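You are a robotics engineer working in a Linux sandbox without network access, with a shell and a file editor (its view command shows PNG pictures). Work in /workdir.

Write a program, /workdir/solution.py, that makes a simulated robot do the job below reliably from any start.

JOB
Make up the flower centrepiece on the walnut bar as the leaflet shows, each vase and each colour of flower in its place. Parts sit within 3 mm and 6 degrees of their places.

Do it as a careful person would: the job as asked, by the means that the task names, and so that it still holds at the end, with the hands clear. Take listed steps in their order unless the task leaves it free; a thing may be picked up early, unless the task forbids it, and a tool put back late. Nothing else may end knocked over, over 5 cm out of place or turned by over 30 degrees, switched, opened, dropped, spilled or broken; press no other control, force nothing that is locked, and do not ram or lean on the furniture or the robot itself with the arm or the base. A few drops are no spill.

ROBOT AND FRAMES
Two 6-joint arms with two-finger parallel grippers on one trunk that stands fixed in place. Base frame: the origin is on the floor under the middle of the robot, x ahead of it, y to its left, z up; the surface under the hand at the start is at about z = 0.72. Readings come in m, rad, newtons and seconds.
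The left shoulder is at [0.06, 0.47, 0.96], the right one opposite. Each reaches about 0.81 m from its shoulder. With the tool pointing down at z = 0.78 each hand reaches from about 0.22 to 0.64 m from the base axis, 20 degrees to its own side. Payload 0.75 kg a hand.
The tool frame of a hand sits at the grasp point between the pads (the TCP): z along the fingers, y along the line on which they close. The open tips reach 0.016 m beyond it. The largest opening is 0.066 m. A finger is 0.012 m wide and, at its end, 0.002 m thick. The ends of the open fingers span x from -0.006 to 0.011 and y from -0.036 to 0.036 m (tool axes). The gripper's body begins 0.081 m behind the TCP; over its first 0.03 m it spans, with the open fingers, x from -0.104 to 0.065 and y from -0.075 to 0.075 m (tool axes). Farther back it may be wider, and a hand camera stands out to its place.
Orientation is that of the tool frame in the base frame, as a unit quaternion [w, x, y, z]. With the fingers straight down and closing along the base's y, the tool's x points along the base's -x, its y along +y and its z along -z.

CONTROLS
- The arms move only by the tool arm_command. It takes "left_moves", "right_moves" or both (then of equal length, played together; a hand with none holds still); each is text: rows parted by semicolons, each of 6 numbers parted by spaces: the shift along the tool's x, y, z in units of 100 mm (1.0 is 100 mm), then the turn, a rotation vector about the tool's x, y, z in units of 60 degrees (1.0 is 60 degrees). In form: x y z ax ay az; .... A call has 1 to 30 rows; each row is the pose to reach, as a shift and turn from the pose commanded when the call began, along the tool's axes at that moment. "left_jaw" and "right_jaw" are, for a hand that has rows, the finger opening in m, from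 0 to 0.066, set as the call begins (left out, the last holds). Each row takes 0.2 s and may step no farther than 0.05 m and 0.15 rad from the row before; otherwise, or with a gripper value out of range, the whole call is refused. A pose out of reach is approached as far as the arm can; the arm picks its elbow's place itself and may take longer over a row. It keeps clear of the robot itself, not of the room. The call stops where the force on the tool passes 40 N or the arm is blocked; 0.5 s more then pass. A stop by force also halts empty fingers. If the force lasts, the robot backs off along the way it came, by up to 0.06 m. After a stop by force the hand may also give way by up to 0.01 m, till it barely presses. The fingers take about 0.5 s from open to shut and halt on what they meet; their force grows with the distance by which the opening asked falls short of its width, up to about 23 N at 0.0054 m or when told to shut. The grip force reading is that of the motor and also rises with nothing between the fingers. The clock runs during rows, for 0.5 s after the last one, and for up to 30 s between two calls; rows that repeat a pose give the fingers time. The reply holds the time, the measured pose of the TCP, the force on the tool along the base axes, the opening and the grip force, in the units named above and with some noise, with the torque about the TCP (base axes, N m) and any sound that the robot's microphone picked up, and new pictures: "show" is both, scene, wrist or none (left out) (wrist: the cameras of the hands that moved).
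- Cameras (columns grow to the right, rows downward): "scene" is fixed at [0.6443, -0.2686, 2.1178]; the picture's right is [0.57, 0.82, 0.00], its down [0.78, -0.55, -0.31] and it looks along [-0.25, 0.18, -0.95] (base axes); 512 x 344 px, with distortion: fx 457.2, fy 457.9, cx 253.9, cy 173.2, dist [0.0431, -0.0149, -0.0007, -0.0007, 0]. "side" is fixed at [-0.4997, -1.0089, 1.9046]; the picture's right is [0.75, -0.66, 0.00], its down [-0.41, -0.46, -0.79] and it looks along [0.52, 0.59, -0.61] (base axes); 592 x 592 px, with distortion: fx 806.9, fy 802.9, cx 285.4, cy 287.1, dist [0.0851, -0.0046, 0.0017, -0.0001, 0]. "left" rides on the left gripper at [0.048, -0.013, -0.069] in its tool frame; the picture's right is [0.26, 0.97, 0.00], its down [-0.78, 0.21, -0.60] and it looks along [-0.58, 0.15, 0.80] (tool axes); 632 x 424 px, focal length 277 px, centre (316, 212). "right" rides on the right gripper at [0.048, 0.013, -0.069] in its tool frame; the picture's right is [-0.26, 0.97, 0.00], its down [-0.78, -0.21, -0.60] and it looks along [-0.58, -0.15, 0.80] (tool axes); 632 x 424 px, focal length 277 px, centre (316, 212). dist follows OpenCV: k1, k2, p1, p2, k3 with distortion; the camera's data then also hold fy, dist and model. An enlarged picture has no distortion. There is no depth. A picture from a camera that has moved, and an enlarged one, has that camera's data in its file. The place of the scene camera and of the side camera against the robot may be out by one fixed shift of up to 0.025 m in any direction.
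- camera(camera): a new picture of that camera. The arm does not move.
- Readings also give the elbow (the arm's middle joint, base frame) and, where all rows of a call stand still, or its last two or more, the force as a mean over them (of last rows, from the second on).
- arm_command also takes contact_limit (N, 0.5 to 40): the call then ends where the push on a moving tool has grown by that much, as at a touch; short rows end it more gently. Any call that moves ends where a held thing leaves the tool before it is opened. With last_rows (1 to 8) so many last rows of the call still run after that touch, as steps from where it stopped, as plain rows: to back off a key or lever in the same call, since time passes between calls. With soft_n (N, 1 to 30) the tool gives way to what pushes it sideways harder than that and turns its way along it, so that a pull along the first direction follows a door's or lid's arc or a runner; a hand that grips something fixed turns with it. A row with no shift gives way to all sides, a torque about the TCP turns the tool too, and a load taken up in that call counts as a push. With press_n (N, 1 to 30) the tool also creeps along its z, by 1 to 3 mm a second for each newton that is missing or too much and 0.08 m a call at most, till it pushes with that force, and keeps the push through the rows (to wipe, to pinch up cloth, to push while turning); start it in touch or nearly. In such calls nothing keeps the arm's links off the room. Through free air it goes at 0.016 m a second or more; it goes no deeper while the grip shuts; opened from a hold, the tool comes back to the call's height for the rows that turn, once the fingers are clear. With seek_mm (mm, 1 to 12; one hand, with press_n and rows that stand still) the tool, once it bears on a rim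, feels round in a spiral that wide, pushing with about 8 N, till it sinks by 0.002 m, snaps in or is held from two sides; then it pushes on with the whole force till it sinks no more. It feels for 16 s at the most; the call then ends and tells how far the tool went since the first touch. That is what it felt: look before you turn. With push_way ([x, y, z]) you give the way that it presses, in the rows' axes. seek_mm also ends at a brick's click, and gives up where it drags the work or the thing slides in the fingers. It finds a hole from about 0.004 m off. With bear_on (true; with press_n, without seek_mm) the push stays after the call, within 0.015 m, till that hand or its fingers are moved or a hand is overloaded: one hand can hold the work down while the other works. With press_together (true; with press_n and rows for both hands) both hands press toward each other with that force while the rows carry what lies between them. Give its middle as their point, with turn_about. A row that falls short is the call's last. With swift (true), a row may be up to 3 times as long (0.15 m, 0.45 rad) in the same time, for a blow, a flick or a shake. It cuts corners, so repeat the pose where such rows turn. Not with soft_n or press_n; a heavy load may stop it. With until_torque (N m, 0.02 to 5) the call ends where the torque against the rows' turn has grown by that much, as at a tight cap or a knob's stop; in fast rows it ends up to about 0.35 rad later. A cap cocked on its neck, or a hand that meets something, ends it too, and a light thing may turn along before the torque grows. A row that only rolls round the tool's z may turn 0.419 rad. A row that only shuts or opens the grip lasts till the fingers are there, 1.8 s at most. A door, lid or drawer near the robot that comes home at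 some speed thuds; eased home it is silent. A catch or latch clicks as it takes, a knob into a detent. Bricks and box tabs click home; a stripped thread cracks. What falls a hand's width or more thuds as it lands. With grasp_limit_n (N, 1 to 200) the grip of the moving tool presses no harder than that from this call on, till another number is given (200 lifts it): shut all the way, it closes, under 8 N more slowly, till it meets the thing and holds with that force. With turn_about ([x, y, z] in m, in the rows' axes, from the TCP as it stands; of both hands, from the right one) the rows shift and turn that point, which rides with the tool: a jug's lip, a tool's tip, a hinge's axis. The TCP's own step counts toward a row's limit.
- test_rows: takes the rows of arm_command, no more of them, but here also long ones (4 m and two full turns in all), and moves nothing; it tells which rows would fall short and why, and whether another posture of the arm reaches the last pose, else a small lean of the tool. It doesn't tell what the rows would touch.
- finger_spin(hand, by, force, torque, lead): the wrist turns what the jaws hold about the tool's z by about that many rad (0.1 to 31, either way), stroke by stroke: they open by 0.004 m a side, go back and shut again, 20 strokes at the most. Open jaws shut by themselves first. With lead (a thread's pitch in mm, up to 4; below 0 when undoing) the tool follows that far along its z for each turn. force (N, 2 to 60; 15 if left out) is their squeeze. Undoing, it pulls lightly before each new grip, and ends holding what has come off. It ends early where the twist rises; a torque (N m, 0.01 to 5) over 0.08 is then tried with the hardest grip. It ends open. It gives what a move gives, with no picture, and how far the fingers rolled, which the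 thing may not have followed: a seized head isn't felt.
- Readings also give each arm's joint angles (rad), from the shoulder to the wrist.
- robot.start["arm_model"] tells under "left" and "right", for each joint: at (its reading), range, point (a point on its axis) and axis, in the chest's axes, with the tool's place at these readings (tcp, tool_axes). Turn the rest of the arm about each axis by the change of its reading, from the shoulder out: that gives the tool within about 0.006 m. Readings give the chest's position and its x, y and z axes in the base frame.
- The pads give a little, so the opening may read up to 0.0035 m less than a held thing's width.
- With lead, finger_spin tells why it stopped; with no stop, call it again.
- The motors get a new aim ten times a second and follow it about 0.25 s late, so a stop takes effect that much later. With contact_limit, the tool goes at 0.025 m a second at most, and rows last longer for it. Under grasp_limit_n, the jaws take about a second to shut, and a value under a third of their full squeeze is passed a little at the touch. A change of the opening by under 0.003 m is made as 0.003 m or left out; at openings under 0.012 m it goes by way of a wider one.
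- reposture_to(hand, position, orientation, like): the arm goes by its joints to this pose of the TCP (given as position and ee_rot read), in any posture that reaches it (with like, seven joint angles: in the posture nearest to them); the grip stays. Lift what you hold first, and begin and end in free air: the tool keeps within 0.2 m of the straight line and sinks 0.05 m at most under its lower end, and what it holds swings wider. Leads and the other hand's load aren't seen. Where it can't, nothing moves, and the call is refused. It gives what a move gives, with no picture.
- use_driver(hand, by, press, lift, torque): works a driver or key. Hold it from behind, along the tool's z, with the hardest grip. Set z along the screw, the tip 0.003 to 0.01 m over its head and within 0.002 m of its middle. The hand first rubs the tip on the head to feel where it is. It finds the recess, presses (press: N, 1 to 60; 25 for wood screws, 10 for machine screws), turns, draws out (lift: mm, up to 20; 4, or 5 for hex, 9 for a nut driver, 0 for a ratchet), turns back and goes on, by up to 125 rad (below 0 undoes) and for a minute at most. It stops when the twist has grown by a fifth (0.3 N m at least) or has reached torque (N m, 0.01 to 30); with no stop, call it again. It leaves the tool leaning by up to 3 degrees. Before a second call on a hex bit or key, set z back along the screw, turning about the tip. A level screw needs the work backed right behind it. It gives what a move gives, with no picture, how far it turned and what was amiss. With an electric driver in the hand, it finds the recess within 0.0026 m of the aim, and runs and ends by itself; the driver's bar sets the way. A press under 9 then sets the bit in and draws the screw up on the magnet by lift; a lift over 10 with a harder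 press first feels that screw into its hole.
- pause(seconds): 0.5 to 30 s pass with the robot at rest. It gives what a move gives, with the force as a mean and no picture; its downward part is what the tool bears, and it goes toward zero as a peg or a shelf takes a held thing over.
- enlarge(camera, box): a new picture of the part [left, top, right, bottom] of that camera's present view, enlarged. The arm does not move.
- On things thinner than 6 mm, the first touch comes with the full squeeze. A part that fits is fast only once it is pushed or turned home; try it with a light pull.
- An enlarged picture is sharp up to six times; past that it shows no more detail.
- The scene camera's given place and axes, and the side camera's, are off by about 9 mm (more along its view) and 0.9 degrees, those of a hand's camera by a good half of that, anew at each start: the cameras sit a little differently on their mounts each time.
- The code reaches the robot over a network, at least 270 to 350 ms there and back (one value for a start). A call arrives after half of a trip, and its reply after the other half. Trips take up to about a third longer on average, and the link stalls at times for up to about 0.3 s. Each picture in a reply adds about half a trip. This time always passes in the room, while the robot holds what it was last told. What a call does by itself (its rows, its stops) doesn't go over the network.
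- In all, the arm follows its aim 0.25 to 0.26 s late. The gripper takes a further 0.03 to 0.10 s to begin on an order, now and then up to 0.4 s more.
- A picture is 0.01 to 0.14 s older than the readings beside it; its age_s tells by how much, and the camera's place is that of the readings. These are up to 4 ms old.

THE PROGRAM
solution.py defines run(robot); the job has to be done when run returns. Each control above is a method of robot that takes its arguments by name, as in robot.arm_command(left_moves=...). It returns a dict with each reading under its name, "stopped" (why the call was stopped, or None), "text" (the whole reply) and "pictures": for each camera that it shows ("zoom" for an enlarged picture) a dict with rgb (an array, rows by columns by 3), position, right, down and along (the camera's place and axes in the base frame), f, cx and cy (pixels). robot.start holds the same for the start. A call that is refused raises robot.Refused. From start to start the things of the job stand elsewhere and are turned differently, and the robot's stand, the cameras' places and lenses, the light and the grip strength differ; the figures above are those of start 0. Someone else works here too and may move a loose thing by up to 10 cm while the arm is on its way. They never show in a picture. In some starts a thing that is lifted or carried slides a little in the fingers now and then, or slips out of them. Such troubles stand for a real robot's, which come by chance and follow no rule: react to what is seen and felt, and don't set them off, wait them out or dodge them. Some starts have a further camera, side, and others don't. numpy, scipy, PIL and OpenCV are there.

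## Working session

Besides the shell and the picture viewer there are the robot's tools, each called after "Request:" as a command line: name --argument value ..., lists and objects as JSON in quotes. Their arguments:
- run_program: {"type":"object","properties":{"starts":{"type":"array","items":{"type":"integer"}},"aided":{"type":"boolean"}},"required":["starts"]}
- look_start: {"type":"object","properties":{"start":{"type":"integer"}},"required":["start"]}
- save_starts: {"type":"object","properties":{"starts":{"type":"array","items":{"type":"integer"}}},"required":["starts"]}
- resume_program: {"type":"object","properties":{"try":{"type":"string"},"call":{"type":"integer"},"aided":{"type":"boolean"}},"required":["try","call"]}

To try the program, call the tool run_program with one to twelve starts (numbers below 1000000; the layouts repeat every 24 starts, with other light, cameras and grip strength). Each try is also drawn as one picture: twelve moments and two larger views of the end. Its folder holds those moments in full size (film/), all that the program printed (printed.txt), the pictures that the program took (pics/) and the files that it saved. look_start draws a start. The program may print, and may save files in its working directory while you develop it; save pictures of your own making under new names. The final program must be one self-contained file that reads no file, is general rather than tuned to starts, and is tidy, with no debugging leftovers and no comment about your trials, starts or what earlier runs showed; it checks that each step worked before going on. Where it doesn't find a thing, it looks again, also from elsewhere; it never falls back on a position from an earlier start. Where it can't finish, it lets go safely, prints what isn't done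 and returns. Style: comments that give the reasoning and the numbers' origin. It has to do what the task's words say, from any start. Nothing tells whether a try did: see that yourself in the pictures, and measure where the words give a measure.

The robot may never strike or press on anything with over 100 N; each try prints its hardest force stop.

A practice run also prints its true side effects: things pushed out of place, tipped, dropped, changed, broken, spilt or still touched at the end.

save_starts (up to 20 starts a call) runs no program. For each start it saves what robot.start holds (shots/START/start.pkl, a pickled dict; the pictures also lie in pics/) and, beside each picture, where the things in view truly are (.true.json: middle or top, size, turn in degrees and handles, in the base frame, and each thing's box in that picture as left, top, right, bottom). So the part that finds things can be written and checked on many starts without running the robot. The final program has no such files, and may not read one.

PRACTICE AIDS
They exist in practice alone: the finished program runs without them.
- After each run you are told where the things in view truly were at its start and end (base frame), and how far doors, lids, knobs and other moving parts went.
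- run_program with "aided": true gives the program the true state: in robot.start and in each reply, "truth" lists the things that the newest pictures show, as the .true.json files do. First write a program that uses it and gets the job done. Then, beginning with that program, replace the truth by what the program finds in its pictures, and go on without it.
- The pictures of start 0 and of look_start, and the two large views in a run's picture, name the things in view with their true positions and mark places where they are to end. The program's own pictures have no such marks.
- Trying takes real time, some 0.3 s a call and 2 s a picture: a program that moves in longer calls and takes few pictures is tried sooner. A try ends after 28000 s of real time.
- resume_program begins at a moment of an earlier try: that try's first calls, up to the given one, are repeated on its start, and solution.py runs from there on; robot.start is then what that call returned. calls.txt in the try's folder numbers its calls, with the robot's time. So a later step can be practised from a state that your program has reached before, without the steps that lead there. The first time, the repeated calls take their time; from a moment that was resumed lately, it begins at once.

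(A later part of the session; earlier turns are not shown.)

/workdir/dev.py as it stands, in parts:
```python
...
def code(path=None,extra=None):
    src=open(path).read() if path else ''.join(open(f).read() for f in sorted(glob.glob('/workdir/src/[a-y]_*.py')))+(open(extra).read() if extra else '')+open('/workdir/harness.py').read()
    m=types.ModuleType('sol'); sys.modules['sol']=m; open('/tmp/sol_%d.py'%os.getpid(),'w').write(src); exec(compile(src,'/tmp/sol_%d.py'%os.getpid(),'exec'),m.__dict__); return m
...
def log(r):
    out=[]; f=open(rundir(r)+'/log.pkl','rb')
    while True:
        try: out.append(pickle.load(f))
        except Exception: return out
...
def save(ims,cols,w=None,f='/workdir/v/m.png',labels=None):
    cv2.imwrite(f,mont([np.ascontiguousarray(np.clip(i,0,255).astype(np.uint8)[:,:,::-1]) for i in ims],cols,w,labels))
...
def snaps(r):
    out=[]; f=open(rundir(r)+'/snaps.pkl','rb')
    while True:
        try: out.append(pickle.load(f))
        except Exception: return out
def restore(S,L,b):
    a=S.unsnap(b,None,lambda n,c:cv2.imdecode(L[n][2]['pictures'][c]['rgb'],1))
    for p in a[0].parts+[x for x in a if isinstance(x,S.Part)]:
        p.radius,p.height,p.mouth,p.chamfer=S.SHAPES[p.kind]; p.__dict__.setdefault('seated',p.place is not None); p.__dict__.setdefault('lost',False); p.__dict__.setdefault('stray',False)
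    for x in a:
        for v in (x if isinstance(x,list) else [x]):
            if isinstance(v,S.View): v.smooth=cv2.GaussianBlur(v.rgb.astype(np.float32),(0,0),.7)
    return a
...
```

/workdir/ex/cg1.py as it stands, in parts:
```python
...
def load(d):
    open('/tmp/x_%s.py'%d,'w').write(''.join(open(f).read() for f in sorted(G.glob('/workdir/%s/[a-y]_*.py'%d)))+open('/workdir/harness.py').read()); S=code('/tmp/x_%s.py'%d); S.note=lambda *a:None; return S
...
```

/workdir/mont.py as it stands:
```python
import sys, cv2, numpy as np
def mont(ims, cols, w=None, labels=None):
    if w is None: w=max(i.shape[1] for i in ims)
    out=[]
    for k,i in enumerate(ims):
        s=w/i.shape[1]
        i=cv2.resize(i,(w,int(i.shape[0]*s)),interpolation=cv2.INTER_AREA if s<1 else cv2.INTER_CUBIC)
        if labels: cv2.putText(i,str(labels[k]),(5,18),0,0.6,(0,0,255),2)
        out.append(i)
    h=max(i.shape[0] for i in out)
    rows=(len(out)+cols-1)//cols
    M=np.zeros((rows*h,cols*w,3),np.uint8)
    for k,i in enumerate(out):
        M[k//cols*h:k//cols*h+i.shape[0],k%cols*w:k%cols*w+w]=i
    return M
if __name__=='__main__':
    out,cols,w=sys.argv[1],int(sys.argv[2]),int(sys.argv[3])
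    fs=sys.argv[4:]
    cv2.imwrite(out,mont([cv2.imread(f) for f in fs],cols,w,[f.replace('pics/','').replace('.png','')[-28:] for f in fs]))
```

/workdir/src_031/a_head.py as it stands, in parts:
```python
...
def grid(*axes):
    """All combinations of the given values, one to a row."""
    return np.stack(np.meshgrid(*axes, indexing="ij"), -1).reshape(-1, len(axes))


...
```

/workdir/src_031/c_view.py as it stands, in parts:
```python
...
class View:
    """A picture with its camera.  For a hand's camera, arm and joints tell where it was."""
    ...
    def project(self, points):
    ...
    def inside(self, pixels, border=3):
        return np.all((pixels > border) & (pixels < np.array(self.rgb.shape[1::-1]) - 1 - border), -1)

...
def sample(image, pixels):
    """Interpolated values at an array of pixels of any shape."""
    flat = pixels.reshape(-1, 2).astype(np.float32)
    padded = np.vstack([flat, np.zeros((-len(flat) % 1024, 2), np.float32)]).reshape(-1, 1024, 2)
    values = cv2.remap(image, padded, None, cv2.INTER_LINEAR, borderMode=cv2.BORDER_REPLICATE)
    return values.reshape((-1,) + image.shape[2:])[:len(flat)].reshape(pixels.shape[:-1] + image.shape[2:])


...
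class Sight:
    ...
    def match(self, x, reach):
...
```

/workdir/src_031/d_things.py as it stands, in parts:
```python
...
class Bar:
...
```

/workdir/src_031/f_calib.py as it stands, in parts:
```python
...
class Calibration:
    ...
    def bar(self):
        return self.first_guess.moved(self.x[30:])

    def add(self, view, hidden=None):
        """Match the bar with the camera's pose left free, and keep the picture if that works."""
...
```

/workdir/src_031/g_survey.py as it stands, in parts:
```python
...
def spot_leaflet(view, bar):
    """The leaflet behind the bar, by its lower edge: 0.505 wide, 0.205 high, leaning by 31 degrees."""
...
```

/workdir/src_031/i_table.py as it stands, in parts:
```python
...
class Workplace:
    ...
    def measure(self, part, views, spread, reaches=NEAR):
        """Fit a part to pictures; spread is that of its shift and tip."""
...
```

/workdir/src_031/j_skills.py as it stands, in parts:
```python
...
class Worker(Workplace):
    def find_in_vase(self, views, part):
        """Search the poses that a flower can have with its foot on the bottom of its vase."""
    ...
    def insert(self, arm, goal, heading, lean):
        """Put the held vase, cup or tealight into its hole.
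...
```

```bash
cd /workdir && python3 ex/sum.py 031 900
```

```text
start88 ta1 ta3 > R@228 ta5 sh0 R@322 sh2 > R@396 sh4 > sh6 cu7 cu8 cu9 te7 te8 te9 R@768 fl3 3.0d fl1 2.2d fl5 8.0d (-1.5 3.7 0.7 5.1 -6.2 1@880) R@880 <reseat 5 ('right', 0.126, 30) 16.0000@880> 8.0d (-1.6 3.8 0.6 5.1 -6.2 0.9@886) fl5 7.0d (0.4 2.3 0.5 -3.2 -6.2 1@901) R@901 <reseat 5 ('right', 0.126, 30) 16.0000@901> 7.3d (1.4 2.3 0.7 -3.8 -6.2 1@907) fl5 2.8d H fl0 4.4d R@988 <reseat 0 ('left', 0.126, 30) -20.0000@988> 4.4d fl0 2.7d fl6 2.8d fl2 2.5d fl4 3.6d <inspect@1143> (-1.4 2 -1.9 -0.4 -0.2 0.9@1164) 2.7d 2.4d 2.5d 3.2d 3.9d 3.2d 2.8d 
   TRUTH 16 ch0:6/3 ch1:3/3 ch2:6/2 ch3:5/3 ch4:5/4 ch5:5/3 ch6:3/3 | 2714s sim, 2382 real
start89 {tall would not go in@170} R@179 ta1 R@225 ta3 > ta5 sh0 R@383 R@389 sh2 > R@467 R@483 sh4 R@530 > sh6 {cup is not where it was@596} cu7 cu8 cu9 te7 te8 > te9 R@893 fl3 2.8d fl1 3.1d fl5 2.6d H R@1055 R@1062 fl0 2.7d fl6 3.6d fl2 3.3d fl4 4.7d R@1224 <reseat 4 ('right', 0.126, 80) 0.0000@1224> 4.7d fl4 3.5d <inspect@1246> 3.1d 3.4d 3.5d 3.4d 3.4d 3.5d 3.9d 
   TRUTH 16 ch0:6/3 ch1:6/3 ch2:5/4 ch3:4/3 ch4:6/4 ch5:3/3 ch6:6/4 | 3057s sim, 2786 real
start90 ta1 ta3 > ta5 sh0 R@322 sh2 > R@398 sh4 R@444 > sh6 cu7 {cup is not where it was@548} cu8 cu9 te7x3@708 te8 > te9 fl3 2.4d fl1 3.6d fl5 2.9d H fl0 3.0d fl6 3.8d fl2 4.5d R@1145 <reseat 2 ('right', 0.126, 80) 4.0000@1145> 4.5d fl2 2.3d {flower is not where it was@1192} fl4 0.5d (1.7 3.4 0.7 -0.4 0.3 0.7@1233) R@1233 <reseat 4 ('right', 0.073, 65) 8.0000@1233> 2.4d {flower cannot be made out in the fingers@1249} fl4 2.5d <inspect@1277> 3.2d 3.7d 2.6d 2.6d 2.4d 2.9d 4.0d 
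   TRUTH 16 ch0:5/3 ch1:4/4 ch2:6/3 ch3:4/2 ch4:5/2 ch5:5/3 ch6:5/4 | 3082s sim, 2673 real
start91 ta1 ta3 > ta5 sh0 R@284 sh2 > R@357 sh4 > sh6 cu7 cu8 cu9 te7 te8 > {tealight is not where it was@691} te9 fl3 2.1d fl1 4.7d R@817 <reseat 1 ('left', 0.126, 30) -8.0000@817> 5.1d fl1 3.9d fl5 2.8d H fl0 4.4d R@967 <reseat 0 ('left', 0.126, 30) -32.0000@967> 4.6d fl0 2.6d fl6 3.2d fl2 3.8d fl4 3.3d <inspect@1120> 2.7d 3.6d 4.2d 2.2d 3.2d 3.0d 3.0d 
   TRUTH 16 ch0:5/3 ch1:6/4 ch2:5/4 ch3:4/2 ch4:5/3 ch5:4/3 ch6:5/3 | 2929s sim, 2462 real
start92 ta1 ta3 > ta5 sh0 R@325 > sh2 > R@434 sh4 > sh6 {left arm stopped: stopped in row 12 (left hand): the held @543} <lost cup [0.422 0.081 0.772] 0.0000@543> <hunt cup None@557> <gone cup 7@584> <stray cup [0.421 0.081 0.76 ] [0.31 0.57 0.76] 0.8884@589> <mouth 1.2050@592> cu7 {fingers did not close on the cup@644} cu8 cu9x2@733 te7 te8 te9 fl3 1.8d fl1 2.9d fl5 4.2d H fl0 8.7d (4.6 2.1 0.2 -5.4 -6.8 0.9@1050) R@1050 <reseat 0 ('left', 0.126, 30) -40.0000@1050> 8.7d (3 3.3 0.2 -4.8 -7.3 0.9@1056) fl0 8.5d (-3.9 -1.3 0.6 8 2.8 0.9@1079) R@1079 <reseat 0 ('left', 0.126, 40) -72.0000@1079> 8.4d (-4 -1.2 0.6 8 2.7 1@1085) fl0 3.2d fl6 2.9d fl2 3.6d fl4 2.4d <inspect@1228> (1.6 2.1 -1.2 -0.5 0.4 0.9@1254) 3.4d 3.5d 3.5d 2.7d 2.6d 4.4d 2.9d 
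   TRUTH 16 ch0:6/3 ch1:5/3 ch2:5/4 ch3:4/2 ch4:4/3 ch5:5/4 ch6:4/3 | 3164s sim, 2666 real
start93 ta1 ta3 > <hunt tall None@212> <stray tall [0.264 0.058 0.773] [0.   0.01 1.  ] 0.8628@216> <mouth 2.7165@218> ta5 sh0 sh2 > R@385 sh4 > sh6 cu7 cu8 cu9x2@613 te7 te8 > te9 fl3 5.1d R@822 <reseat 3 ('right', 0.126, 30) 16.0000@822> 5.0d fl3 2.5d fl1 2.0d fl5 2.5d H fl0 4.3d fl6 3.1d fl2 5.7d (1.2 1.9 0.2 0.2 -5.7 0.9@1102) R@1102 <reseat 2 ('right', 0.126, 72) 16.0000@1102> 5.6d (1.2 1.9 -0.1 0.3 -5.6 0.9@1108) fl2 3.0d fl4 8.2d (0.4 4 0.1 -0.1 -8.2 0.9@1174) R@1174 <reseat 4 ('right', 0.073, 65) 12.0000@1174> 8.6d (1.9 4.3 0.1 -1.1 -8.5 0.8@1180) fl4 2.3d <inspect@1200> 4.8d 1.9d 2.8d 2.4d 1.9d 2.8d 3.3d 
   TRUTH 16 ch0:6/5 ch1:4/2 ch2:5/3 ch3:4/2 ch4:4/2 ch5:6/2 ch6:4/3 | 2933s sim, 2658 real
start94 <pull right 0.0420 0.0101 [0.  0.6 1.4]@83> <pulled [-39.7   7.8  63.5]@93> R@115 ta1 > ta3 > ta5 R@306 sh0 > sh2 > R@456 sh4 R@510 R@517 > sh6 R@602 cu7 cu8 cu9 te7 te8 > te9 fl3 2.2d R@924 fl1 3.3d fl5 1.9d H fl0 5.9d (0.8 -0.6 -0.2 -5.7 -1.4 0.9@1078) R@1078 <reseat 0 ('left', 0.126, 40) -32.0000@1078> 5.7d (1.5 -0.5 -0 -5.5 -1.6 1@1084) fl0 5.8d (-0.4 -2.3 0.1 -3.1 4.9 0.9@1107) R@1107 <reseat 0 ('left', 0.126, 72) -20.0000@1107> 5.7d (-0.8 -2.1 0.2 -3 4.9 0.9@1113) fl0 8.3d (0.9 -2.7 0.6 -4.6 6.9 0.9@1134) R@1134 <reseat 0 ('left', 0.126, 72) -20.0000@1134> 8.2d (1.7 -3.4 0.3 -4.4 6.9 0.9@1140) fl0 2.3d fl6 2.8d fl2 2.9d fl4 3.5d <inspect@1300> (-2 -2.4 1.7 -0 -0.1 1@1326) 8.3d (3.8 -1.6 0.1 -8 2.3 1@1346) 3.5d 2.9d 2.4d 3.7d 1.7d 3.0d <reseat 0 ('left', 0.126, 40) -32.0000@1396> 8.3d (3.6 -1.8 0.2 -7.9 2.5 1@1402) fl0 3.2d <inspect@1415> 3.2d 3.5d 3.5d 2.4d 3.6d 1.7d 3.0d 
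   TRUTH
start95 ta1 ta3 > ta5 sh0 sh2 > R@387 sh4 > sh6 cu7 cu8 cu9 {tealight is not where it was@639} te7 te8x2@754 > te9 fl3 2.9d fl1 2.8d fl5 2.9d H fl0 4.7d R@1060 <reseat 0 ('left', 0.126, 30) -36.0000@1060> 4.6d fl0 4.3d fl6 6.8d (1.1 -2.9 -0.1 1.6 6.6 1@1130) R@1130 <reseat 6 ('right', 0.126, 30) 40.0000@1130> 6.8d (1 -2.9 -0 1.6 6.6 1@1136) fl6 2.5d H fl2 3.2d fl4 4.4d <inspect@1262> 8.3d (-4.3 1.4 0 7.8 -2.9 1@1291) 8.4d (-4.6 0.8 0.1 7.9 -2.9 1@1299) 3.0d 5.9d (-1.6 4.4 0.5 -0.3 -5.9 0.7@1307) 3.1d 3.0d 4.3d 4.0d 2.6d <reseat 0 ('left', 0.126, 30) -48.0000@1347> 8.3d (-4.2 0.8 0.1 7.8 -2.9 0.9@1354) fl0 5.4d R@1377 <reseat 0 ('left', 0.126, 30) -36.0000@1377> 5.1d fl0 2.9d <inspect@1401> 2.8d 3.1d 3.3d 3.2d 4.5d 3.0d 2.6d 
   TRUTH 16 ch0:4/3 ch1:5/3 ch2:5/3 ch3:4/3 ch4:5/4 ch5:4/3 ch6:6/2 | 3272s sim, 2690 real
start96 ta1 ta3 > ta5 sh0 R@324 > sh2 > R@458 sh4 R@515 > sh6 cu7 {right arm stopped: stopped in row 14 (right hand): the hel@626} <lost cup [ 0.37  -0.138  0.791] 0.0000@626> cu8 cu9 te7 te8 > te9 fl3 2.2d fl1 3.2d fl5 2.3d H fl0 4.2d fl6 2.8d fl2 8.2d (2.3 3.3 0.7 -3.1 -7.6 0.9@1151) R@1151 <reseat 2 ('left', 0.126, 72) 4.0000@1151> 8.3d (3.5 3.6 0.2 -3 -7.7 0.9@1160) fl2 3.3d fl4 1.9d <inspect@1224> 4.6d 3.1d 3.5d 2.4d 1.9d 3.3d 2.8d 
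   TRUTH 16 ch0:5/4 ch1:5/4 ch2:4/3 ch3:5/2 ch4:4/2 ch5:4/3 ch6:5/3 | 2973s sim, 2655 real
start97 ta1 > {fingers did not close on the tall@170} ta3 {fingers did not close on the tall@239} > ta5 R@335 sh0 > R@412 > > sh2 > R@545 sh4 > sh6 cu7 cu8 cu9 te7 te8 > te9 fl3 2.1d fl1 2.4d fl5 3.4d H fl0 5.6d (0.4 -1.3 -0.1 -5.4 1.4 0.9@1097) R@1097 <reseat 0 ('left', 0.126, 40) -32.0000@1097> 5.5d fl0 2.8d fl6 2.8d fl2 3.1d fl4 2.1d <inspect@1241> 2.7d 2.7d 3.1d 2.0d 2.2d 3.9d 2.7d 
   TRUTH 16 ch0:4/3 ch1:4/3 ch2:6/3 ch3:4/2 ch4:4/2 ch5:4/4 ch6:5/3 | 3138s sim, 2524 real
```

View /workdir/runs/031_start94/film.png

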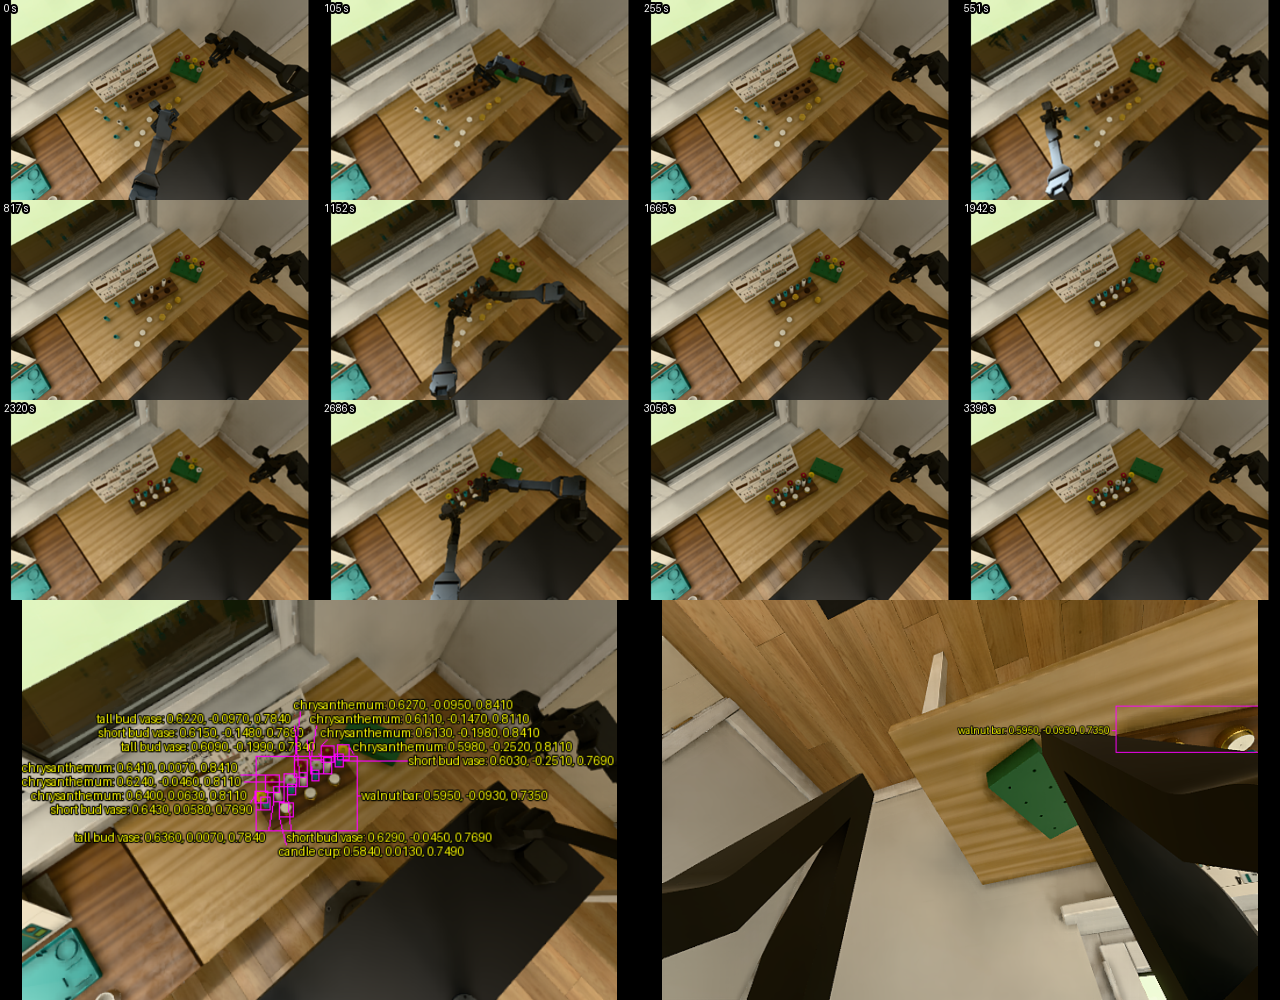

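```bash
cd /workdir && cat > ex/cr1.py <<'E'
# tilt growth of flowers between two measurements
import sys,glob,re,math,numpy as np
R=[]
for d in sorted(sum((glob.glob('/workdir/runs/%s*'%a) for a in sys.argv[1:]),[])):
    last={}; tend=0
    for l in open(d+'/notes.txt'):
        m=re.match(r'\[(\d+) (\d+)s\] (.*)',l)
        if not m: continue
        w=m[3].split(); t=int(m[2])
        if w[:2]==['inserted','flower'] : last.pop(int(w[2]),None)
        if w[:2]==['NB','reseat']: last.pop(int(w[2]),None); last[int(w[2])]=None
        if w[:2]==['END','flower']:
            v=[float(f) for f in re.findall(r'-?\d+\.\d*',m[3])]; k=int(w[2]); tilt=math.hypot(v[3],v[4])
            if k in last and last[k] is None: continue
            if k in last and t-last[k][0]>40: R.append((last[k][1],tilt,t-last[k][0],k,d[-11:],int(m[1])))
            if v[5]>.75: last[k]=(t,tilt)
A=np.array([r[:4] for r in R])
for lo,hi in ((0,2),(2,2.5),(2.5,3),(3,3.5),(3.5,4),(4,4.4),(4.4,5),(5,6)):
    s=(A[:,0]>=lo)&(A[:,0]<hi); ok=s&(A[:,1]<7)
    if s.any(): print(lo,hi,'n',s.sum(),'jumped',(s&~ok).sum(),'mean dt %.0f'%A[s,2].mean(),'growth/100s %.3f'%(100*(A[ok,1]-A[ok,0]).sum()/max(A[ok,2].sum(),1)))
print([(round(r[0],1),round(r[1],1),r[2],r[3],r[4][:3]+r[4][-2:],r[5]) for r in R if r[1]>5.2 and r[0]<6])
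E
python3 ex/cr1.py 025 027 028 031; grep -h TRUTH runs/031_start94/notes.txt; for s in 88 90 93 96; do grep -h "NB inspect\|END flower\|END real" runs/031_start$s/notes.txt | tail -9 | cut -c1-14 | tr '\n' ' '; echo; done
```

```text
0 2 n 21 jumped 0 mean dt 601 growth/100s 0.019
2 2.5 n 54 jumped 4 mean dt 481 growth/100s 0.037
2.5 3 n 96 jumped 2 mean dt 513 growth/100s 0.037
3 3.5 n 76 jumped 1 mean dt 477 growth/100s 0.044
3.5 4 n 72 jumped 2 mean dt 413 growth/100s 0.049
4 4.4 n 36 jumped 4 mean dt 477 growth/100s 0.050
4.4 5 n 9 jumped 0 mean dt 402 growth/100s 0.027
5 6 n 3 jumped 0 mean dt 316 growth/100s 0.027
[(4.0, 6.9, 613, 0, '02524', 1398), (3.8, 5.3, 860, 1, '02524', 1402), (2.7, 6.7, 780, 5, '02524', 1418), (3.9, 5.5, 550, 6, '02524', 1422), (3.1, 8.2, 532, 0, '02527', 1286), (2.3, 8.3, 566, 0, '02532', 1461), (4.2, 6.4, 1098, 1, '02532', 1465), (3.7, 11.5, 169, 5, '02532', 1819), (3.4, 5.4, 373, 6, '02740', 1230), (4.3, 7.4, 770, 2, '02740', 1597), (4.1, 5.6, 1223, 1, '02742', 1514), (3.5, 7.1, 1436, 1, '02840', 1567), (4.3, 7.5, 1405, 5, '02840', 1607), (4.8, 5.4, 627, 2, '02840', 1909), (2.7, 8.2, 429, 2, '02843', 1274), (2.4, 8.3, 1283, 3, '02843', 1286), (2.7, 7.6, 1062, 5, '02843', 1310), (2.2, 8.2, 680, 4, '02843', 1607), (4.6, 5.5, 621, 0, '02848', 1340), (2.5, 6.1, 228, 2, '02848', 1348), (4.0, 8.0, 400, 6, '02848', 1380), (5.2, 5.3, 245, 2, '02851', 1424), (3.1, 6.2, 263, 2, '02852', 1332), (4.1, 5.7, 210, 2, '02853', 1470), (3.9, 5.7, 1014, 5, '02855', 1416), (2.3, 8.3, 401, 0, '03194', 1346), (4.3, 8.3, 482, 0, '03195', 1291), (3.2, 5.9, 184, 2, '03195', 1307)]
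[1493 3395s] TRUTH 16 ch0:5/3 ch1:6/4 ch2:5/3 ch3:4/3 ch4:6/4 ch5:3/2 ch6:6/3
[1143 2554s] N [1188 2635s] E [1192 2640s] E [1204 2662s] E [1208 2667s] E [1212 2672s] E [1224 2696s] E [1228 2701s] E [1230 2714s] E 
[1277 2908s] N [1325 2999s] E [1329 3004s] E [1341 3024s] E [1345 3030s] E [1349 3035s] E [1362 3062s] E [1366 3067s] E [1369 3082s] E 
[1200 2770s] N [1248 2854s] E [1252 2859s] E [1256 2865s] E [1268 2888s] E [1272 2893s] E [1276 2898s] E [1288 2918s] E [1291 2933s] E 
[1224 2810s] N [1270 2897s] E [1274 2901s] E [1278 2907s] E [1291 2932s] E [1295 2937s] E [1299 2942s] E [1311 2960s] E [1313 2973s] E 
```

```bash
cd /workdir && cat > ex/cr2.py <<'E'
# follow a placed flower through later pictures: RUN_startNN place from to
import sys,re; sys.path.insert(0,'/workdir')
from dev import *
S=code(); S.note=lambda *a:None
r,k,a,b=sys.argv[1],*map(int,sys.argv[2:5]); L=log(r); done=set(); o=[]
for s in snaps(r):
    if s[1]!='measure' or not a<=s[0]<=b or s[0] in done: continue
    job,part,views,*_=restore(S,L,s[2]); done.add(s[0])
    f=[p for p in job.parts if p.kind=='flower' and p.place==k][0]
    views=[v for v in views if v.inside(v.project(f.top),10)]
    if not views: continue
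    m=job.measure(job.find_in_vase(views,f),views,[.002,.002,.0007,.05,.05])
    if m.share>.6 and m.doubt<.03: o.append('%d:%s'%(s[0],np.degrees(m.part.axis@job.bar.axes)[:2].round(0)))
print(r,' '.join(o))
E
(python3 ex/cr2.py 031_start94 0 1155 1346 > /tmp/a.txt 2>&1) & python3 ex/cr2.py 031_start95 0 1075 1291; wait; cat /tmp/a.txt; grep -v "measure\|align\|way \|find_bar" runs/031_start95/notes.txt | awk -F'[][ ]' '$2>=1075 && $2<=1262' | cut -c1-110 | grep -v "locate\|lowered\|home\|shut" | head -70
```

```text
031_start94 1159:[-0. -2.] 1221:[-2. -6.] 1229:[-9.  1.] 1249:[-9.  2.] 1257:[-8.  2.] 1346:[-8.  2.]
[1076 2433s] inserted flower 0 0
[1081 2440s] END flower 0 [-2.6 -0.3 -0. ] [ 1.8 -3.9] 0.8971
[1094 2455s] survey False 20 {'white': 2, 'yellow': 1}
[1094 2455s] === plan flower yellow 6 free 0.7228 direct 0.7228 relay 0.0000
[1094 2455s] watch right 0.8247 0.1700 [-180.8213   56.    ]
[1096 2472s] take flower ('right', 0.126, 30) 148.0000 1.0072
[1108 2496s] === plan flower yellow 6 held 0.7228 direct 0.6961 relay 0.0000
[1110 2507s] watch left 0.7186 0.2600 [-181.6172   28.    ]
[1115 2518s] insert flower 6 right 0 [ 0.58  0.39  1.46 -0.06  0.76  0.12]
[1125 2536s] inserted flower 6 0
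[1130 2544s] END flower 6 [ 1.1 -2.9 -0.1] [1.6 6.6] 0.9531
[1130 2544s] REPLAN
[1130 2544s] === in place 0.6826
[1130 2544s] NB reseat 6 ('right', 0.126, 30) 40.0000
[1131 2552s] watch left 0.7575 0.2100 [-183.7099   20.    ]
[1136 2560s] END flower 6 [ 1.  -2.9 -0. ] [1.6 6.6] 0.9714
[1147 2578s] inserted flower 6 0
[1152 2586s] END flower 6 [ 1.7 -1.1  0. ] [ 0.9 -2.3] 0.9545
[1166 2602s] survey False 20 {'white': 2}
[1166 2602s] === plan flower white 2 free 0.4768 direct 0.2732 relay 0.4768
[1166 2602s] watch right 0.8182 0.1700 [-173.1128   56.    ]
[1168 2622s] take flower ('right', 0.055, 62) 60.0000 0.9213
[1177 2646s] === plan flower white 2 held 0.4768 direct 0.0000 relay 0.4768
[1179 2661s] watch left 0.7040 0.1700 [-213.5283   20.    ]
[1186 2677s] hand over 0.9149 ('left', 0.126, 80) ('right', 0.055, 62) [0. 0. 1.]
[1199 2699s] === plan flower white 2 held 0.4768 direct 0.5007 relay 0.0000
[1204 2726s] watch right 0.5455 0.2600 [-21.157  28.   ]
[1209 2737s] slide along 2.0000
[1209 2737s] insert flower 2 left 0 [-0.96  0.65  1.51  1.93  0.81 -2.21]
[1220 2759s] inserted flower 2 0
[1225 2766s] END flower 2 [-0.4 -1.2  0. ] [-0.9 -3.1] 0.9619
[1231 2784s] survey False 20 {'white': 1}
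[1231 2784s] === plan flower white 4 free 0.7137 direct 0.7137 relay 0.0000
[1231 2784s] watch right 0.7847 0.1700 [-17.9355  56.    ]
[1233 2795s] take flower ('right', 0.126, 72) -76.0000 0.9131
[1240 2816s] === plan flower white 4 held 0.7137 direct 0.7127 relay 0.0000
[1242 2826s] watch left 0.5613 0.2600 [-168.6487   36.    ]
[1247 2837s] insert flower 4 right 0 [ 0.98  0.63  1.46 -1.56  0.9   1.99]
[1251 2843s] slide along 2.0000
[1257 2856s] inserted flower 4 0
[1262 2863s] END flower 4 [-1.8 -1.2  0.5] [ 3.9 -2.1] 0.9328
[1262 2863s] NB inspectTraceback (most recent call last):
  File "/workdir/ex/cr2.py", line 9, in <module>
    f=[p for p in job.parts if p.kind=='flower' and p.place==k][0]
      ~~~~~~~~~~~~~~~~~~~~~~~~~~~~~~~~~~~~~~~~~~~~~~~~~~~~~~~~~^^^
IndexError: list index out of range
```

```bash
cd /workdir && python3 ex/cr2.py 031_start95 0 1081 1291; grep -v "measure\|align\|find_bar" runs/031_start94/notes.txt | awk -F'[][ ]' '$2>=1155 && $2<=1232' | cut -c1-110 | grep -v "locate\|lowered\|home\|shut" | head -40; cat src/b_arm.py | sed -n 1,280p
```

```text
031_start95 1081:[ 2. -4.] 1213:[ 9. -3.] 1225:[ 8. -3.] 1291:[ 8. -3.]
[1159 2723s] END flower 0 [ 0.3 -1.2  0.3] [-0.2 -2.3] 0.9130
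[1159 2723s] way left 0.7800 0.0158
[1161 2735s] way right 0.7800 0.0122
[1165 2741s] survey False 20 {'white': 2, 'yellow': 1}
[1165 2741s] === plan flower yellow 6 free 0.7586 direct 0.7586 relay 0.0000
[1165 2741s] way right 0.7800 0.0169
[1165 2741s] watch right 0.8142 0.1700 [-5.8648 56.    ]
[1167 2752s] take flower ('right', 0.126, 30) -24.0000 1.0720
[1167 2752s] way right 0.7800 0.0056
[1174 2770s] === plan flower yellow 6 held 0.7586 direct 0.7519 relay 0.0000
[1174 2770s] way right 0.7800 0.0162
[1175 2775s] way left 0.7800 0.0707
[1175 2775s] watch left 0.6005 0.3300 [-173.4735   28.    ]
[1181 2787s] insert flower 6 right 0 [ 0.38  0.48  1.31 -0.02  0.82  0.04]
[1194 2808s] inserted flower 6 0
[1199 2815s] END flower 6 [-0.  -1.2 -0.1] [ 0.8 -2.7] 0.8768
[1199 2815s] way left 0.7800 0.0700
[1201 2825s] way right 0.7800 0.0253
[1205 2831s] survey False 20 {'white': 2}
[1205 2831s] === plan flower white 2 free 0.2671 direct 0.2671 relay 0.0000
[1205 2831s] way right 0.7800 0.0169
[1205 2831s] watch right 0.8301 0.1700 [-184.0219   56.    ]
[1207 2840s] take flower ('right', 0.126, 72) -80.0000 1.0207
[1207 2840s] way right 0.9600 0.0202
[1214 2860s] === plan flower white 2 held 0.2671 direct 0.2659 relay 0.0000
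[1214 2860s] way right 1.0800 0.0065
[1216 2870s] way left 0.7800 0.0289
[1216 2870s] watch left 0.6712 0.2600 [-164.6951   28.    ]
[1221 2880s] insert flower 2 right 0 [ 0.88  1.02  0.72 -1.29  0.99  1.55]


# ---------------------------------------------------------------------------------- the arms

# Link lengths as robot.start["arm_model"] gives them; the upper arm is cranked by 0.05955.
UPPER, CRANK = np.hypot(0.3, 0.05955), np.arctan2(0.05955, 0.3)
FOREARM, HAND = 0.3, 0.19974
# The joint ranges used: inside the arm's own, and away from the two singular postures
# (elbow stretched at CRANK, wrist straight at 0), where the controller would swing.
JOINT_LOW = np.array([-2.0, -1.5, 0.42, -2.9, 0.18, -2.9])
JOINT_HIGH = np.array([2.0, 1.17, 2.95, 2.9, 2.08, 2.9])
# No joint is ever aimed beyond these, which lie just inside the ranges of the arm's model.
JOINT_ENDS = np.array([[-3.03, -1.8, 0.25, -3.03, -1.8, -3.03], [3.03, 1.21, 3.09, 3.03, 2.18, 3.03]])
# A soft joint comes to rest off its aim: it sags under the weight beyond it, and friction holds it
# anywhere within a band.  Fitted to the readings, each as a fixed part and a part per metre of lever.
SAG = np.array([[0, 0.0006, 0.0041, 0, 0, 0], [0, 0.0347, 0.016, 0.1035, 0.0735, 0]])
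HALF_BAND = np.array([[0.0049, 0.0026, 0, 0.0027, 0.0016, 0.0059], [0, 0.0193, 0.026, 0, 0.0317, 0]])
JAW_MAX = 0.066
# Spread expected of: six joint zeros, the shoulder's place, the camera's place and its aim.
CALIBRATION_SPREAD = np.array([0.012] * 3 + [0.05] * 3 + [0.004] * 3 + [0.006] * 3 + [0.01] * 3)


def links(q):
    """Elbow, wrist and TCP (from the shoulder) and the tool's axes, for one or many postures."""
    waist = turn(2, q[..., 0])
    elbow = (waist @ turn(1, q[..., 1] + CRANK))[..., 2] * UPPER
    forearm = waist @ turn(1, q[..., 1] + q[..., 2])
    wrist = elbow + forearm[..., 2] * FOREARM
    axes = forearm @ turn(2, q[..., 3]) @ turn(1, q[..., 4]) @ turn(2, q[..., 5])
    return elbow, wrist, wrist + axes[..., 2] * HAND, axes


def reach_to(wrist):
    """The first three joints that put the wrist there, elbow up; stretched if it is too far."""
    out = np.hypot(wrist[..., 0], wrist[..., 1])
    cos = np.clip((np.sum(wrist ** 2, -1) - UPPER ** 2 - FOREARM ** 2) / (2 * UPPER * FOREARM), -1, 1)
    bend = np.arccos(cos)
    lean = np.arctan2(out, wrist[..., 2]) - np.arctan2(FOREARM * np.sin(bend), UPPER + FOREARM * cos)
    return np.stack([bearing_of(wrist), lean - CRANK, bend + CRANK], -1)


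def levers(q):
    """The lever that the weight has on each joint in one posture."""
    elbow, wrist, tcp, _ = links(q)
    hand = 0.45 * wrist + 0.55 * tcp
    out = turn(2, q[0])[:, 0]
    rolled = turn(2, q[0]) @ turn(1, q[1] + q[2]) @ turn(2, q[3])
    twist = np.cross(UP, hand - wrist) @ rolled
    return np.array([0, (elbow + wrist + hand) @ out / 2, (hand + 0.6 * wrist - 1.6 * elbow) @ out / 1.3,
                     twist[2], twist[1], 0])


class Arm:
    """One arm.  Poses and postures here are true ones: the readings plus the calibration."""

    def __init__(self, robot, side):
        self.robot, self.side = robot, side
        model = robot.start["arm_model"][side]
        self.mount = np.add(robot.start["chest position"], model["point"][1])
        self.out = 1 if side == "left" else -1  # the sign of y on this arm's side
        self.mirror = np.array([-self.out, 1, 1, -self.out, 1, -self.out], float)
        self.calibration = np.zeros(15)
        self.held = None  # the part in the fingers
        self.grasp = None  # how it lies there
        self.read(robot.start)
        self.jaw = JAW_MAX
        self.aim = self.joints.copy()  # the joint readings last commanded
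        self.aim_known = False
        self.lead = np.zeros(6)  # where the aim lies in each joint's band: -1 to 1
        self.trim = np.zeros((6, 2))  # what has been learned of each joint's sag and band
        self.doubt = np.tile(np.diag([0.004, 0.002]) ** 2, (6, 1, 1))  # and its covariance

    def read(self, reply):
        """Take in the readings.  The joint angles are coarse, so the pose reading refines them."""
        w, x, y, z = reply[self.side + "_ee_rot"]
        axes = Rotation.from_quat([x, y, z, w]).as_matrix()
        q = np.array(reply[self.side + "_joint angles"])[[0, 1, 3, 4, 5, 6]] * self.mirror
        _, _, tcp, turned = links(q + np.vstack([np.zeros(6), 1e-5 * np.eye(6)]))
        # Errors in units of the readings' steadiness: 0.1 mm, 0.7 mrad, and 0.6 mrad a joint.
        error = np.hstack([(tcp + self.mount - reply[self.side + "_position"]) / 1e-4,
                           to_rotvec(turned @ axes.T) / 7e-4])
        slope = (error[1:] - error[0]).T / 1e-5
        self.joints = q - np.linalg.solve(slope.T @ slope + np.eye(6) / 6e-4 ** 2, slope.T @ error[0])
        self.width = reply[self.side + "_grip_width"]

    @property
    def shoulder(self):
        return self.mount + self.calibration[6:9]

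    @property
    def q(self):
        return self.joints + self.calibration[:6]

    def pose(self, q=None):
        _, _, tcp, axes = links(self.q if q is None else q)
        return tcp + self.shoulder, axes

    def lowest_tip(self):
        tcp, axes = self.pose()
        return tcp[2] + (hand_points(self.width)[:12] @ axes[2]).min()

    def hold(self, part):
        """Note how the part lies in the fingers."""
        tcp, axes = self.pose()
        self.held, self.grasp.foot, self.grasp.axis = part, (part.foot - tcp) @ axes, part.axis @ axes

    def carried(self):
        """The held part, brought up to date with the hand's pose."""
        tcp, axes = self.pose()
        self.held.foot, self.held.axis = tcp + axes @ self.grasp.foot, axes @ self.grasp.axis
        return self.held

    def solve(self, tcp, axes):
        """The posture for a pose (or for arrays of poses), with the wrist bent the usual way."""
        first = reach_to(tcp - axes[..., 2] * HAND - self.shoulder)
        m = np.swapaxes(turn(2, first[..., 0]) @ turn(1, first[..., 1] + first[..., 2]), -1, -2) @ axes
        last = [np.arctan2(m[..., 1, 2], m[..., 0, 2]), np.arccos(np.clip(m[..., 2, 2], -1, 1)),
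                np.arctan2(m[..., 2, 1], -m[..., 2, 0])]
        return np.concatenate([first, np.stack(last, -1)], -1)

    def room(self, q):
        """How far the posture is inside the ranges used; below zero it is not to be taken."""
        q = q - self.calibration[:6]
        return np.minimum(q - JOINT_LOW, JOINT_HIGH - q).min(-1)

    def settle_at(self, q):
        """Go to a posture by the one absolute command, after which the aim is known exactly."""
        self.aim = q - self.calibration[:6]
        _, _, tcp, axes = links(self.aim)
        x, y, z, w = Rotation.from_matrix(axes).as_quat()
        self.read(self.robot.reposture_to(
            hand=self.side, position=(tcp + self.mount).tolist(), orientation=[w, x, y, z],
            like=np.insert(self.aim * self.mirror, 2, 0.0).tolist()))
        self.lead, self.aim_known = np.zeros(6), True

    def send(self, aims, jaw=None, **options):
        """Command joint readings, one to a row; steps too long for a row are split."""
        rows = [self.aim]
        for aim in np.clip(aims, *JOINT_ENDS):
            _, _, tcp, axes = links(np.array([rows[-1], aim]))
            count = int(max(norm(tcp[1] - tcp[0]) / 0.042, norm(to_rotvec(axes[0].T @ axes[1])) / 0.125,
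                            abs(aim - rows[-1]).max() / 0.2)) + 1
            rows += list(np.linspace(rows[-1], aim, count + 1)[1:])
        if jaw is not None:
            self.jaw = float(np.clip(jaw, 0, JAW_MAX))
            options[self.side + "_jaw"] = self.jaw
        for first in range(1, len(rows), 30):
            _, _, tcp, axes = links(np.array(rows[first - 1:first + 30]))
            moves = np.hstack([(tcp[1:] - tcp[0]) @ axes[0] / 0.1,
                               to_rotvec(axes[0].T @ axes[1:]) / (np.pi / 3)])
            options[self.side + "_moves"] = ";".join(" ".join("%.6f" % v for v in row) for row in moves)
            reply = self.robot.arm_command(**options)
            self.read(reply)
            self.aim = rows[min(first + 29, len(rows) - 1)]
            if reply["stopped"] or "out of reach" in reply["text"]:
                note("STOP", self.side, reply["text"].splitlines()[-1])  #DBG
                # A stop makes the measured pose the commanded one; a row that fell short leaves
                # the aim where the arm was last able to go.
                self.lead, self.aim_known = np.zeros(6), False
                self.aim = self.joints - (0 if reply["stopped"] else self.give(self.q))
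                raise Setback("the %s arm stopped: %s" % (self.side, reply["stopped"] or "out of reach"))
        return reply

    def give(self, q):
        """By how much the readings will differ from the aim in this posture, with the present lead."""
        lever = levers(q)
        band = HALF_BAND[0] + HALF_BAND[1] * abs(lever) + self.trim[:, 1]
        return SAG[0] + SAG[1] * lever + self.trim[:, 0] - self.lead * band

    def follow(self, path, free=True, **options):
        """Follow postures.  A joint that has to move is led by its friction; one that has not is
        aimed at the middle of its band, where nothing shakes it loose."""
        start = last = self.q
        self.lead, aims = np.zeros(6), []
        for q in path:
            moves = abs(q - last) > 0.0007
            self.lead = np.where(moves, np.sign(q - last), self.lead)
            last = np.where(moves, q, last)
            aims.append(q - self.calibration[:6] - self.give(q))
        reply = self.send(aims, **options)
        self.doubt += np.diag([0.0008, 0.0004]) ** 2 + np.diag([0.008, 0.002]) ** 2 * min(norm(last - start), 1)
        if free:  # nothing was touched, so the miss tells of the joints that moved (a Kalman step)
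            seen = np.stack([abs(self.lead), -self.lead], 1)
            spread = np.einsum("jab,jb->ja", self.doubt, seen)
            gain = spread / (np.sum(spread * seen, 1, keepdims=True) + 0.0018 ** 2)
            self.trim += gain * np.clip(self.q - path[-1], -0.02, 0.02)[:, None]
            self.trim = np.clip(self.trim, [-0.04, -0.003], [0.04, 0.004])
            self.trim[0, 0] = 0  # the waist's axis is upright
            self.doubt -= gain[:, :, None] * spread[:, None]
        return reply

    def line(self, tcp, axes, step):
        """Postures along the straight line from the present pose, slowing down at its end."""
        here, turned = self.pose()
        swing = to_rotvec(turned.T @ axes)
        count = int(max(norm(tcp - here), 0.2 * norm(swing)) / step) + 1
        share = np.r_[np.arange(1, count) / count, 1 - 0.3 / count, 1] if count > 1 else np.ones(1)
        path = self.solve(here + share[:, None] * (tcp - here),
                          turned @ Rotation.from_rotvec(share[:, None] * swing).as_matrix())
        if self.room(path[-1]) < -0.16 or abs(np.diff(np.vstack([self.q, path]), axis=0)).max() > 0.7:
            raise Setback("the %s arm cannot follow the line" % self.side)
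        return list(path)

    def way_back(self, distance):
        """Postures from here on that draw the fingers back along their axis, as far as the arm can."""
        tcp, axes = self.pose()
        path = self.solve(tcp - np.outer(np.linspace(0, distance, 9)[1:], axes[:, 2]), np.broadcast_to(axes, (8, 3, 3)))
        path = np.vstack([self.q, path])
        able = (self.room(path[1:]) > -0.2) & (abs(np.diff(path, axis=0)).max(1) < 0.7)
        return path[:1 + np.cumprod(able).sum()]

    def glide(self, tcp, axes, step=0.008, **options):
        return self.follow(self.line(tcp, axes, step), **options)

    def shifted(self, point, shifts, joints=(1, 1, 1)):
        """Postures that shift a point of the tool (given in its axes) a little, by the chosen ones
        of waist, shoulder and elbow alone.  Every joint moves in small jumps, so the fewer the better."""
        tcp, axes = self.pose(self.q + 1e-4 * np.eye(4, 6, -1))
        places = tcp + axes @ point
        slope = (places[1:] - places[0]).T / 1e-4 * joints
        steps = np.linalg.solve(slope.T @ slope + 0.0005 * np.eye(3), slope.T @ np.transpose(shifts)).T
        return list(self.q + np.pad(steps, ((0, 0), (0, 3))))

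    def home_in(self, tcp, axes, within=0.001, point=np.zeros(3), tries=10):
        """Bring a point of the tool to where it lies at this pose; tells whether that worked.

        within is the miss allowed: one number, or three for outward, sideways and upward.
        """
        goal = tcp + axes @ point
        for left in range(tries, -1, -1):
            here, turned = self.pose()
            miss = goal - here - turned @ point
            off = abs(miss @ turn(2, self.q[0])) > within
            aimed = norm(to_rotvec(turned.T @ axes)) < (0.016 if 2 * left > tries else 0.03)
            if left == 0 or aimed and not off.any():
                return not off.any()
            in_plane = off[0] | off[2]
            self.follow(self.shifted(point, [miss], (off[1], in_plane, in_plane)) if aimed else [self.solve(tcp, axes)])

    def look(self, point=None, size=None):
        """A picture from rest; enlarged to show that much around a point, if one is given."""
        if point is None:
            reply = self.robot.arm_command(**{self.side + "_moves": "0 0 0 0 0 0", "show": "wrist"})
            self.read(reply)
            self.view = View(reply["pictures"][self.side], self)
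            return self.view
        self.read(self.robot.pause(seconds=0.5))
        self.view.joints = self.joints
        box = self.view.at(*self.view.placed(self.calibration)).box_around(point, size)
        return View(self.robot.enlarge(camera=self.side, box=box)["pictures"]["zoom"], self)

    def set_jaw(self, width, **options):
        """Open or shut on the spot; four rows cover the fingers' delay and travel."""
        return self.send([self.aim] * 4, jaw=width, **options)

    def swing(self, start, goal, rise=0.0, count=24):
        """Postures for a long move: the wrist sweeps round the shoulder, with a hump of rise."""
        share = np.linspace(0, 1, count + 1)[1:]
        share = (share ** 2 * (3 - 2 * share))[:, None]
        path = start + share * (goal - start)
        _, wrist, _, _ = links(np.array([start, goal]))
        ends = np.stack([np.hypot(wrist[:, 0], wrist[:, 1]), wrist[:, 2]], 1)
        out, height = (ends[0] + share * (ends[1] - ends[0])).T
        height = height + rise * np.sqrt(np.sin(np.pi * share[:, 0]).clip(0))
        out = np.minimum(out, np.sqrt(np.maximum(max(0.595, norm(wrist).max()) ** 2 - height ** 2, 0.01)))
        path[:, :3] = reach_to(np.stack([out * np.cos(path[:, 0]), out * np.sin(path[:, 0]), height], 1))
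        return path

    def raised(self, q, height):
        """Postures from q straight up to that height of the TCP, drawn in where the reach ends."""
        tcp, axes = self.pose(q)
        lifts = np.linspace(0, max(height - tcp[2], 0), int(max(height - tcp[2], 0) / 0.02) + 2)
        wrist = tcp + lifts[:, None] * UP - axes[:, 2] * HAND - self.shoulder
        most = np.sqrt(max(0.598, norm(wrist[0])) ** 2 - wrist[:, 2] ** 2)
        wrist[:, :2] *= np.minimum(most / norm(wrist[:, :2]), 1)[:, None]
        return self.solve(wrist + axes[:, 2] * HAND + self.shoulder, np.broadcast_to(axes, (len(lifts), 3, 3)))

    def parked(self):
        """Folded beside the shoulder, out of the scene camera's way and the other arm's."""
        return self.solve(self.mount + [0.17, 0.02 * self.out, 0.14], tool_axes(0.1 * self.out, 0.1))
```

```bash
cd /workdir; cat > ex/lf1.py <<'E'
# the leaflet in all layouts, rectified from the saved overviews
import sys,re; sys.path.insert(0,'/workdir')
from dev import *
S=code(); S.note=lambda *a:None; ims={}
for d in sorted(glob.glob('/workdir/runs/0[23]*_start*'),reverse=True):
    k=int(d.split('start')[1])%24
    if k in ims or not os.path.exists(d+'/ov.pkl'): continue
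    dd,place,_,_=pickle.load(open(d+'/ov.pkl','rb')); v=S.View.__new__(S.View); v.__dict__.update(dd); v.smooth=v.rgb.astype(np.float32)
    b=S.spot_leaflet(v,S.Bar(*place)); o=b.middle-b.axes@[.03,0,0]
    P=o+S.grid([0],np.arange(.26,-.26,-.001),np.arange(.11,-.11,-.001))@b.axes.T
    ims[k]=S.sample(v.smooth,v.project(P)).reshape(520,-1,3).transpose(1,0,2)
save([ims[k] for k in sorted(ims)],4,480,labels=[str(k) for k in sorted(ims)]); print(sorted(ims))
E
python3 ex/lf1.py
```

```text
[0, 1, 2, 3, 4, 5, 6, 7, 8, 9, 10, 11, 12, 13, 14, 15, 16, 17, 18, 19, 20, 21, 22, 23]
```

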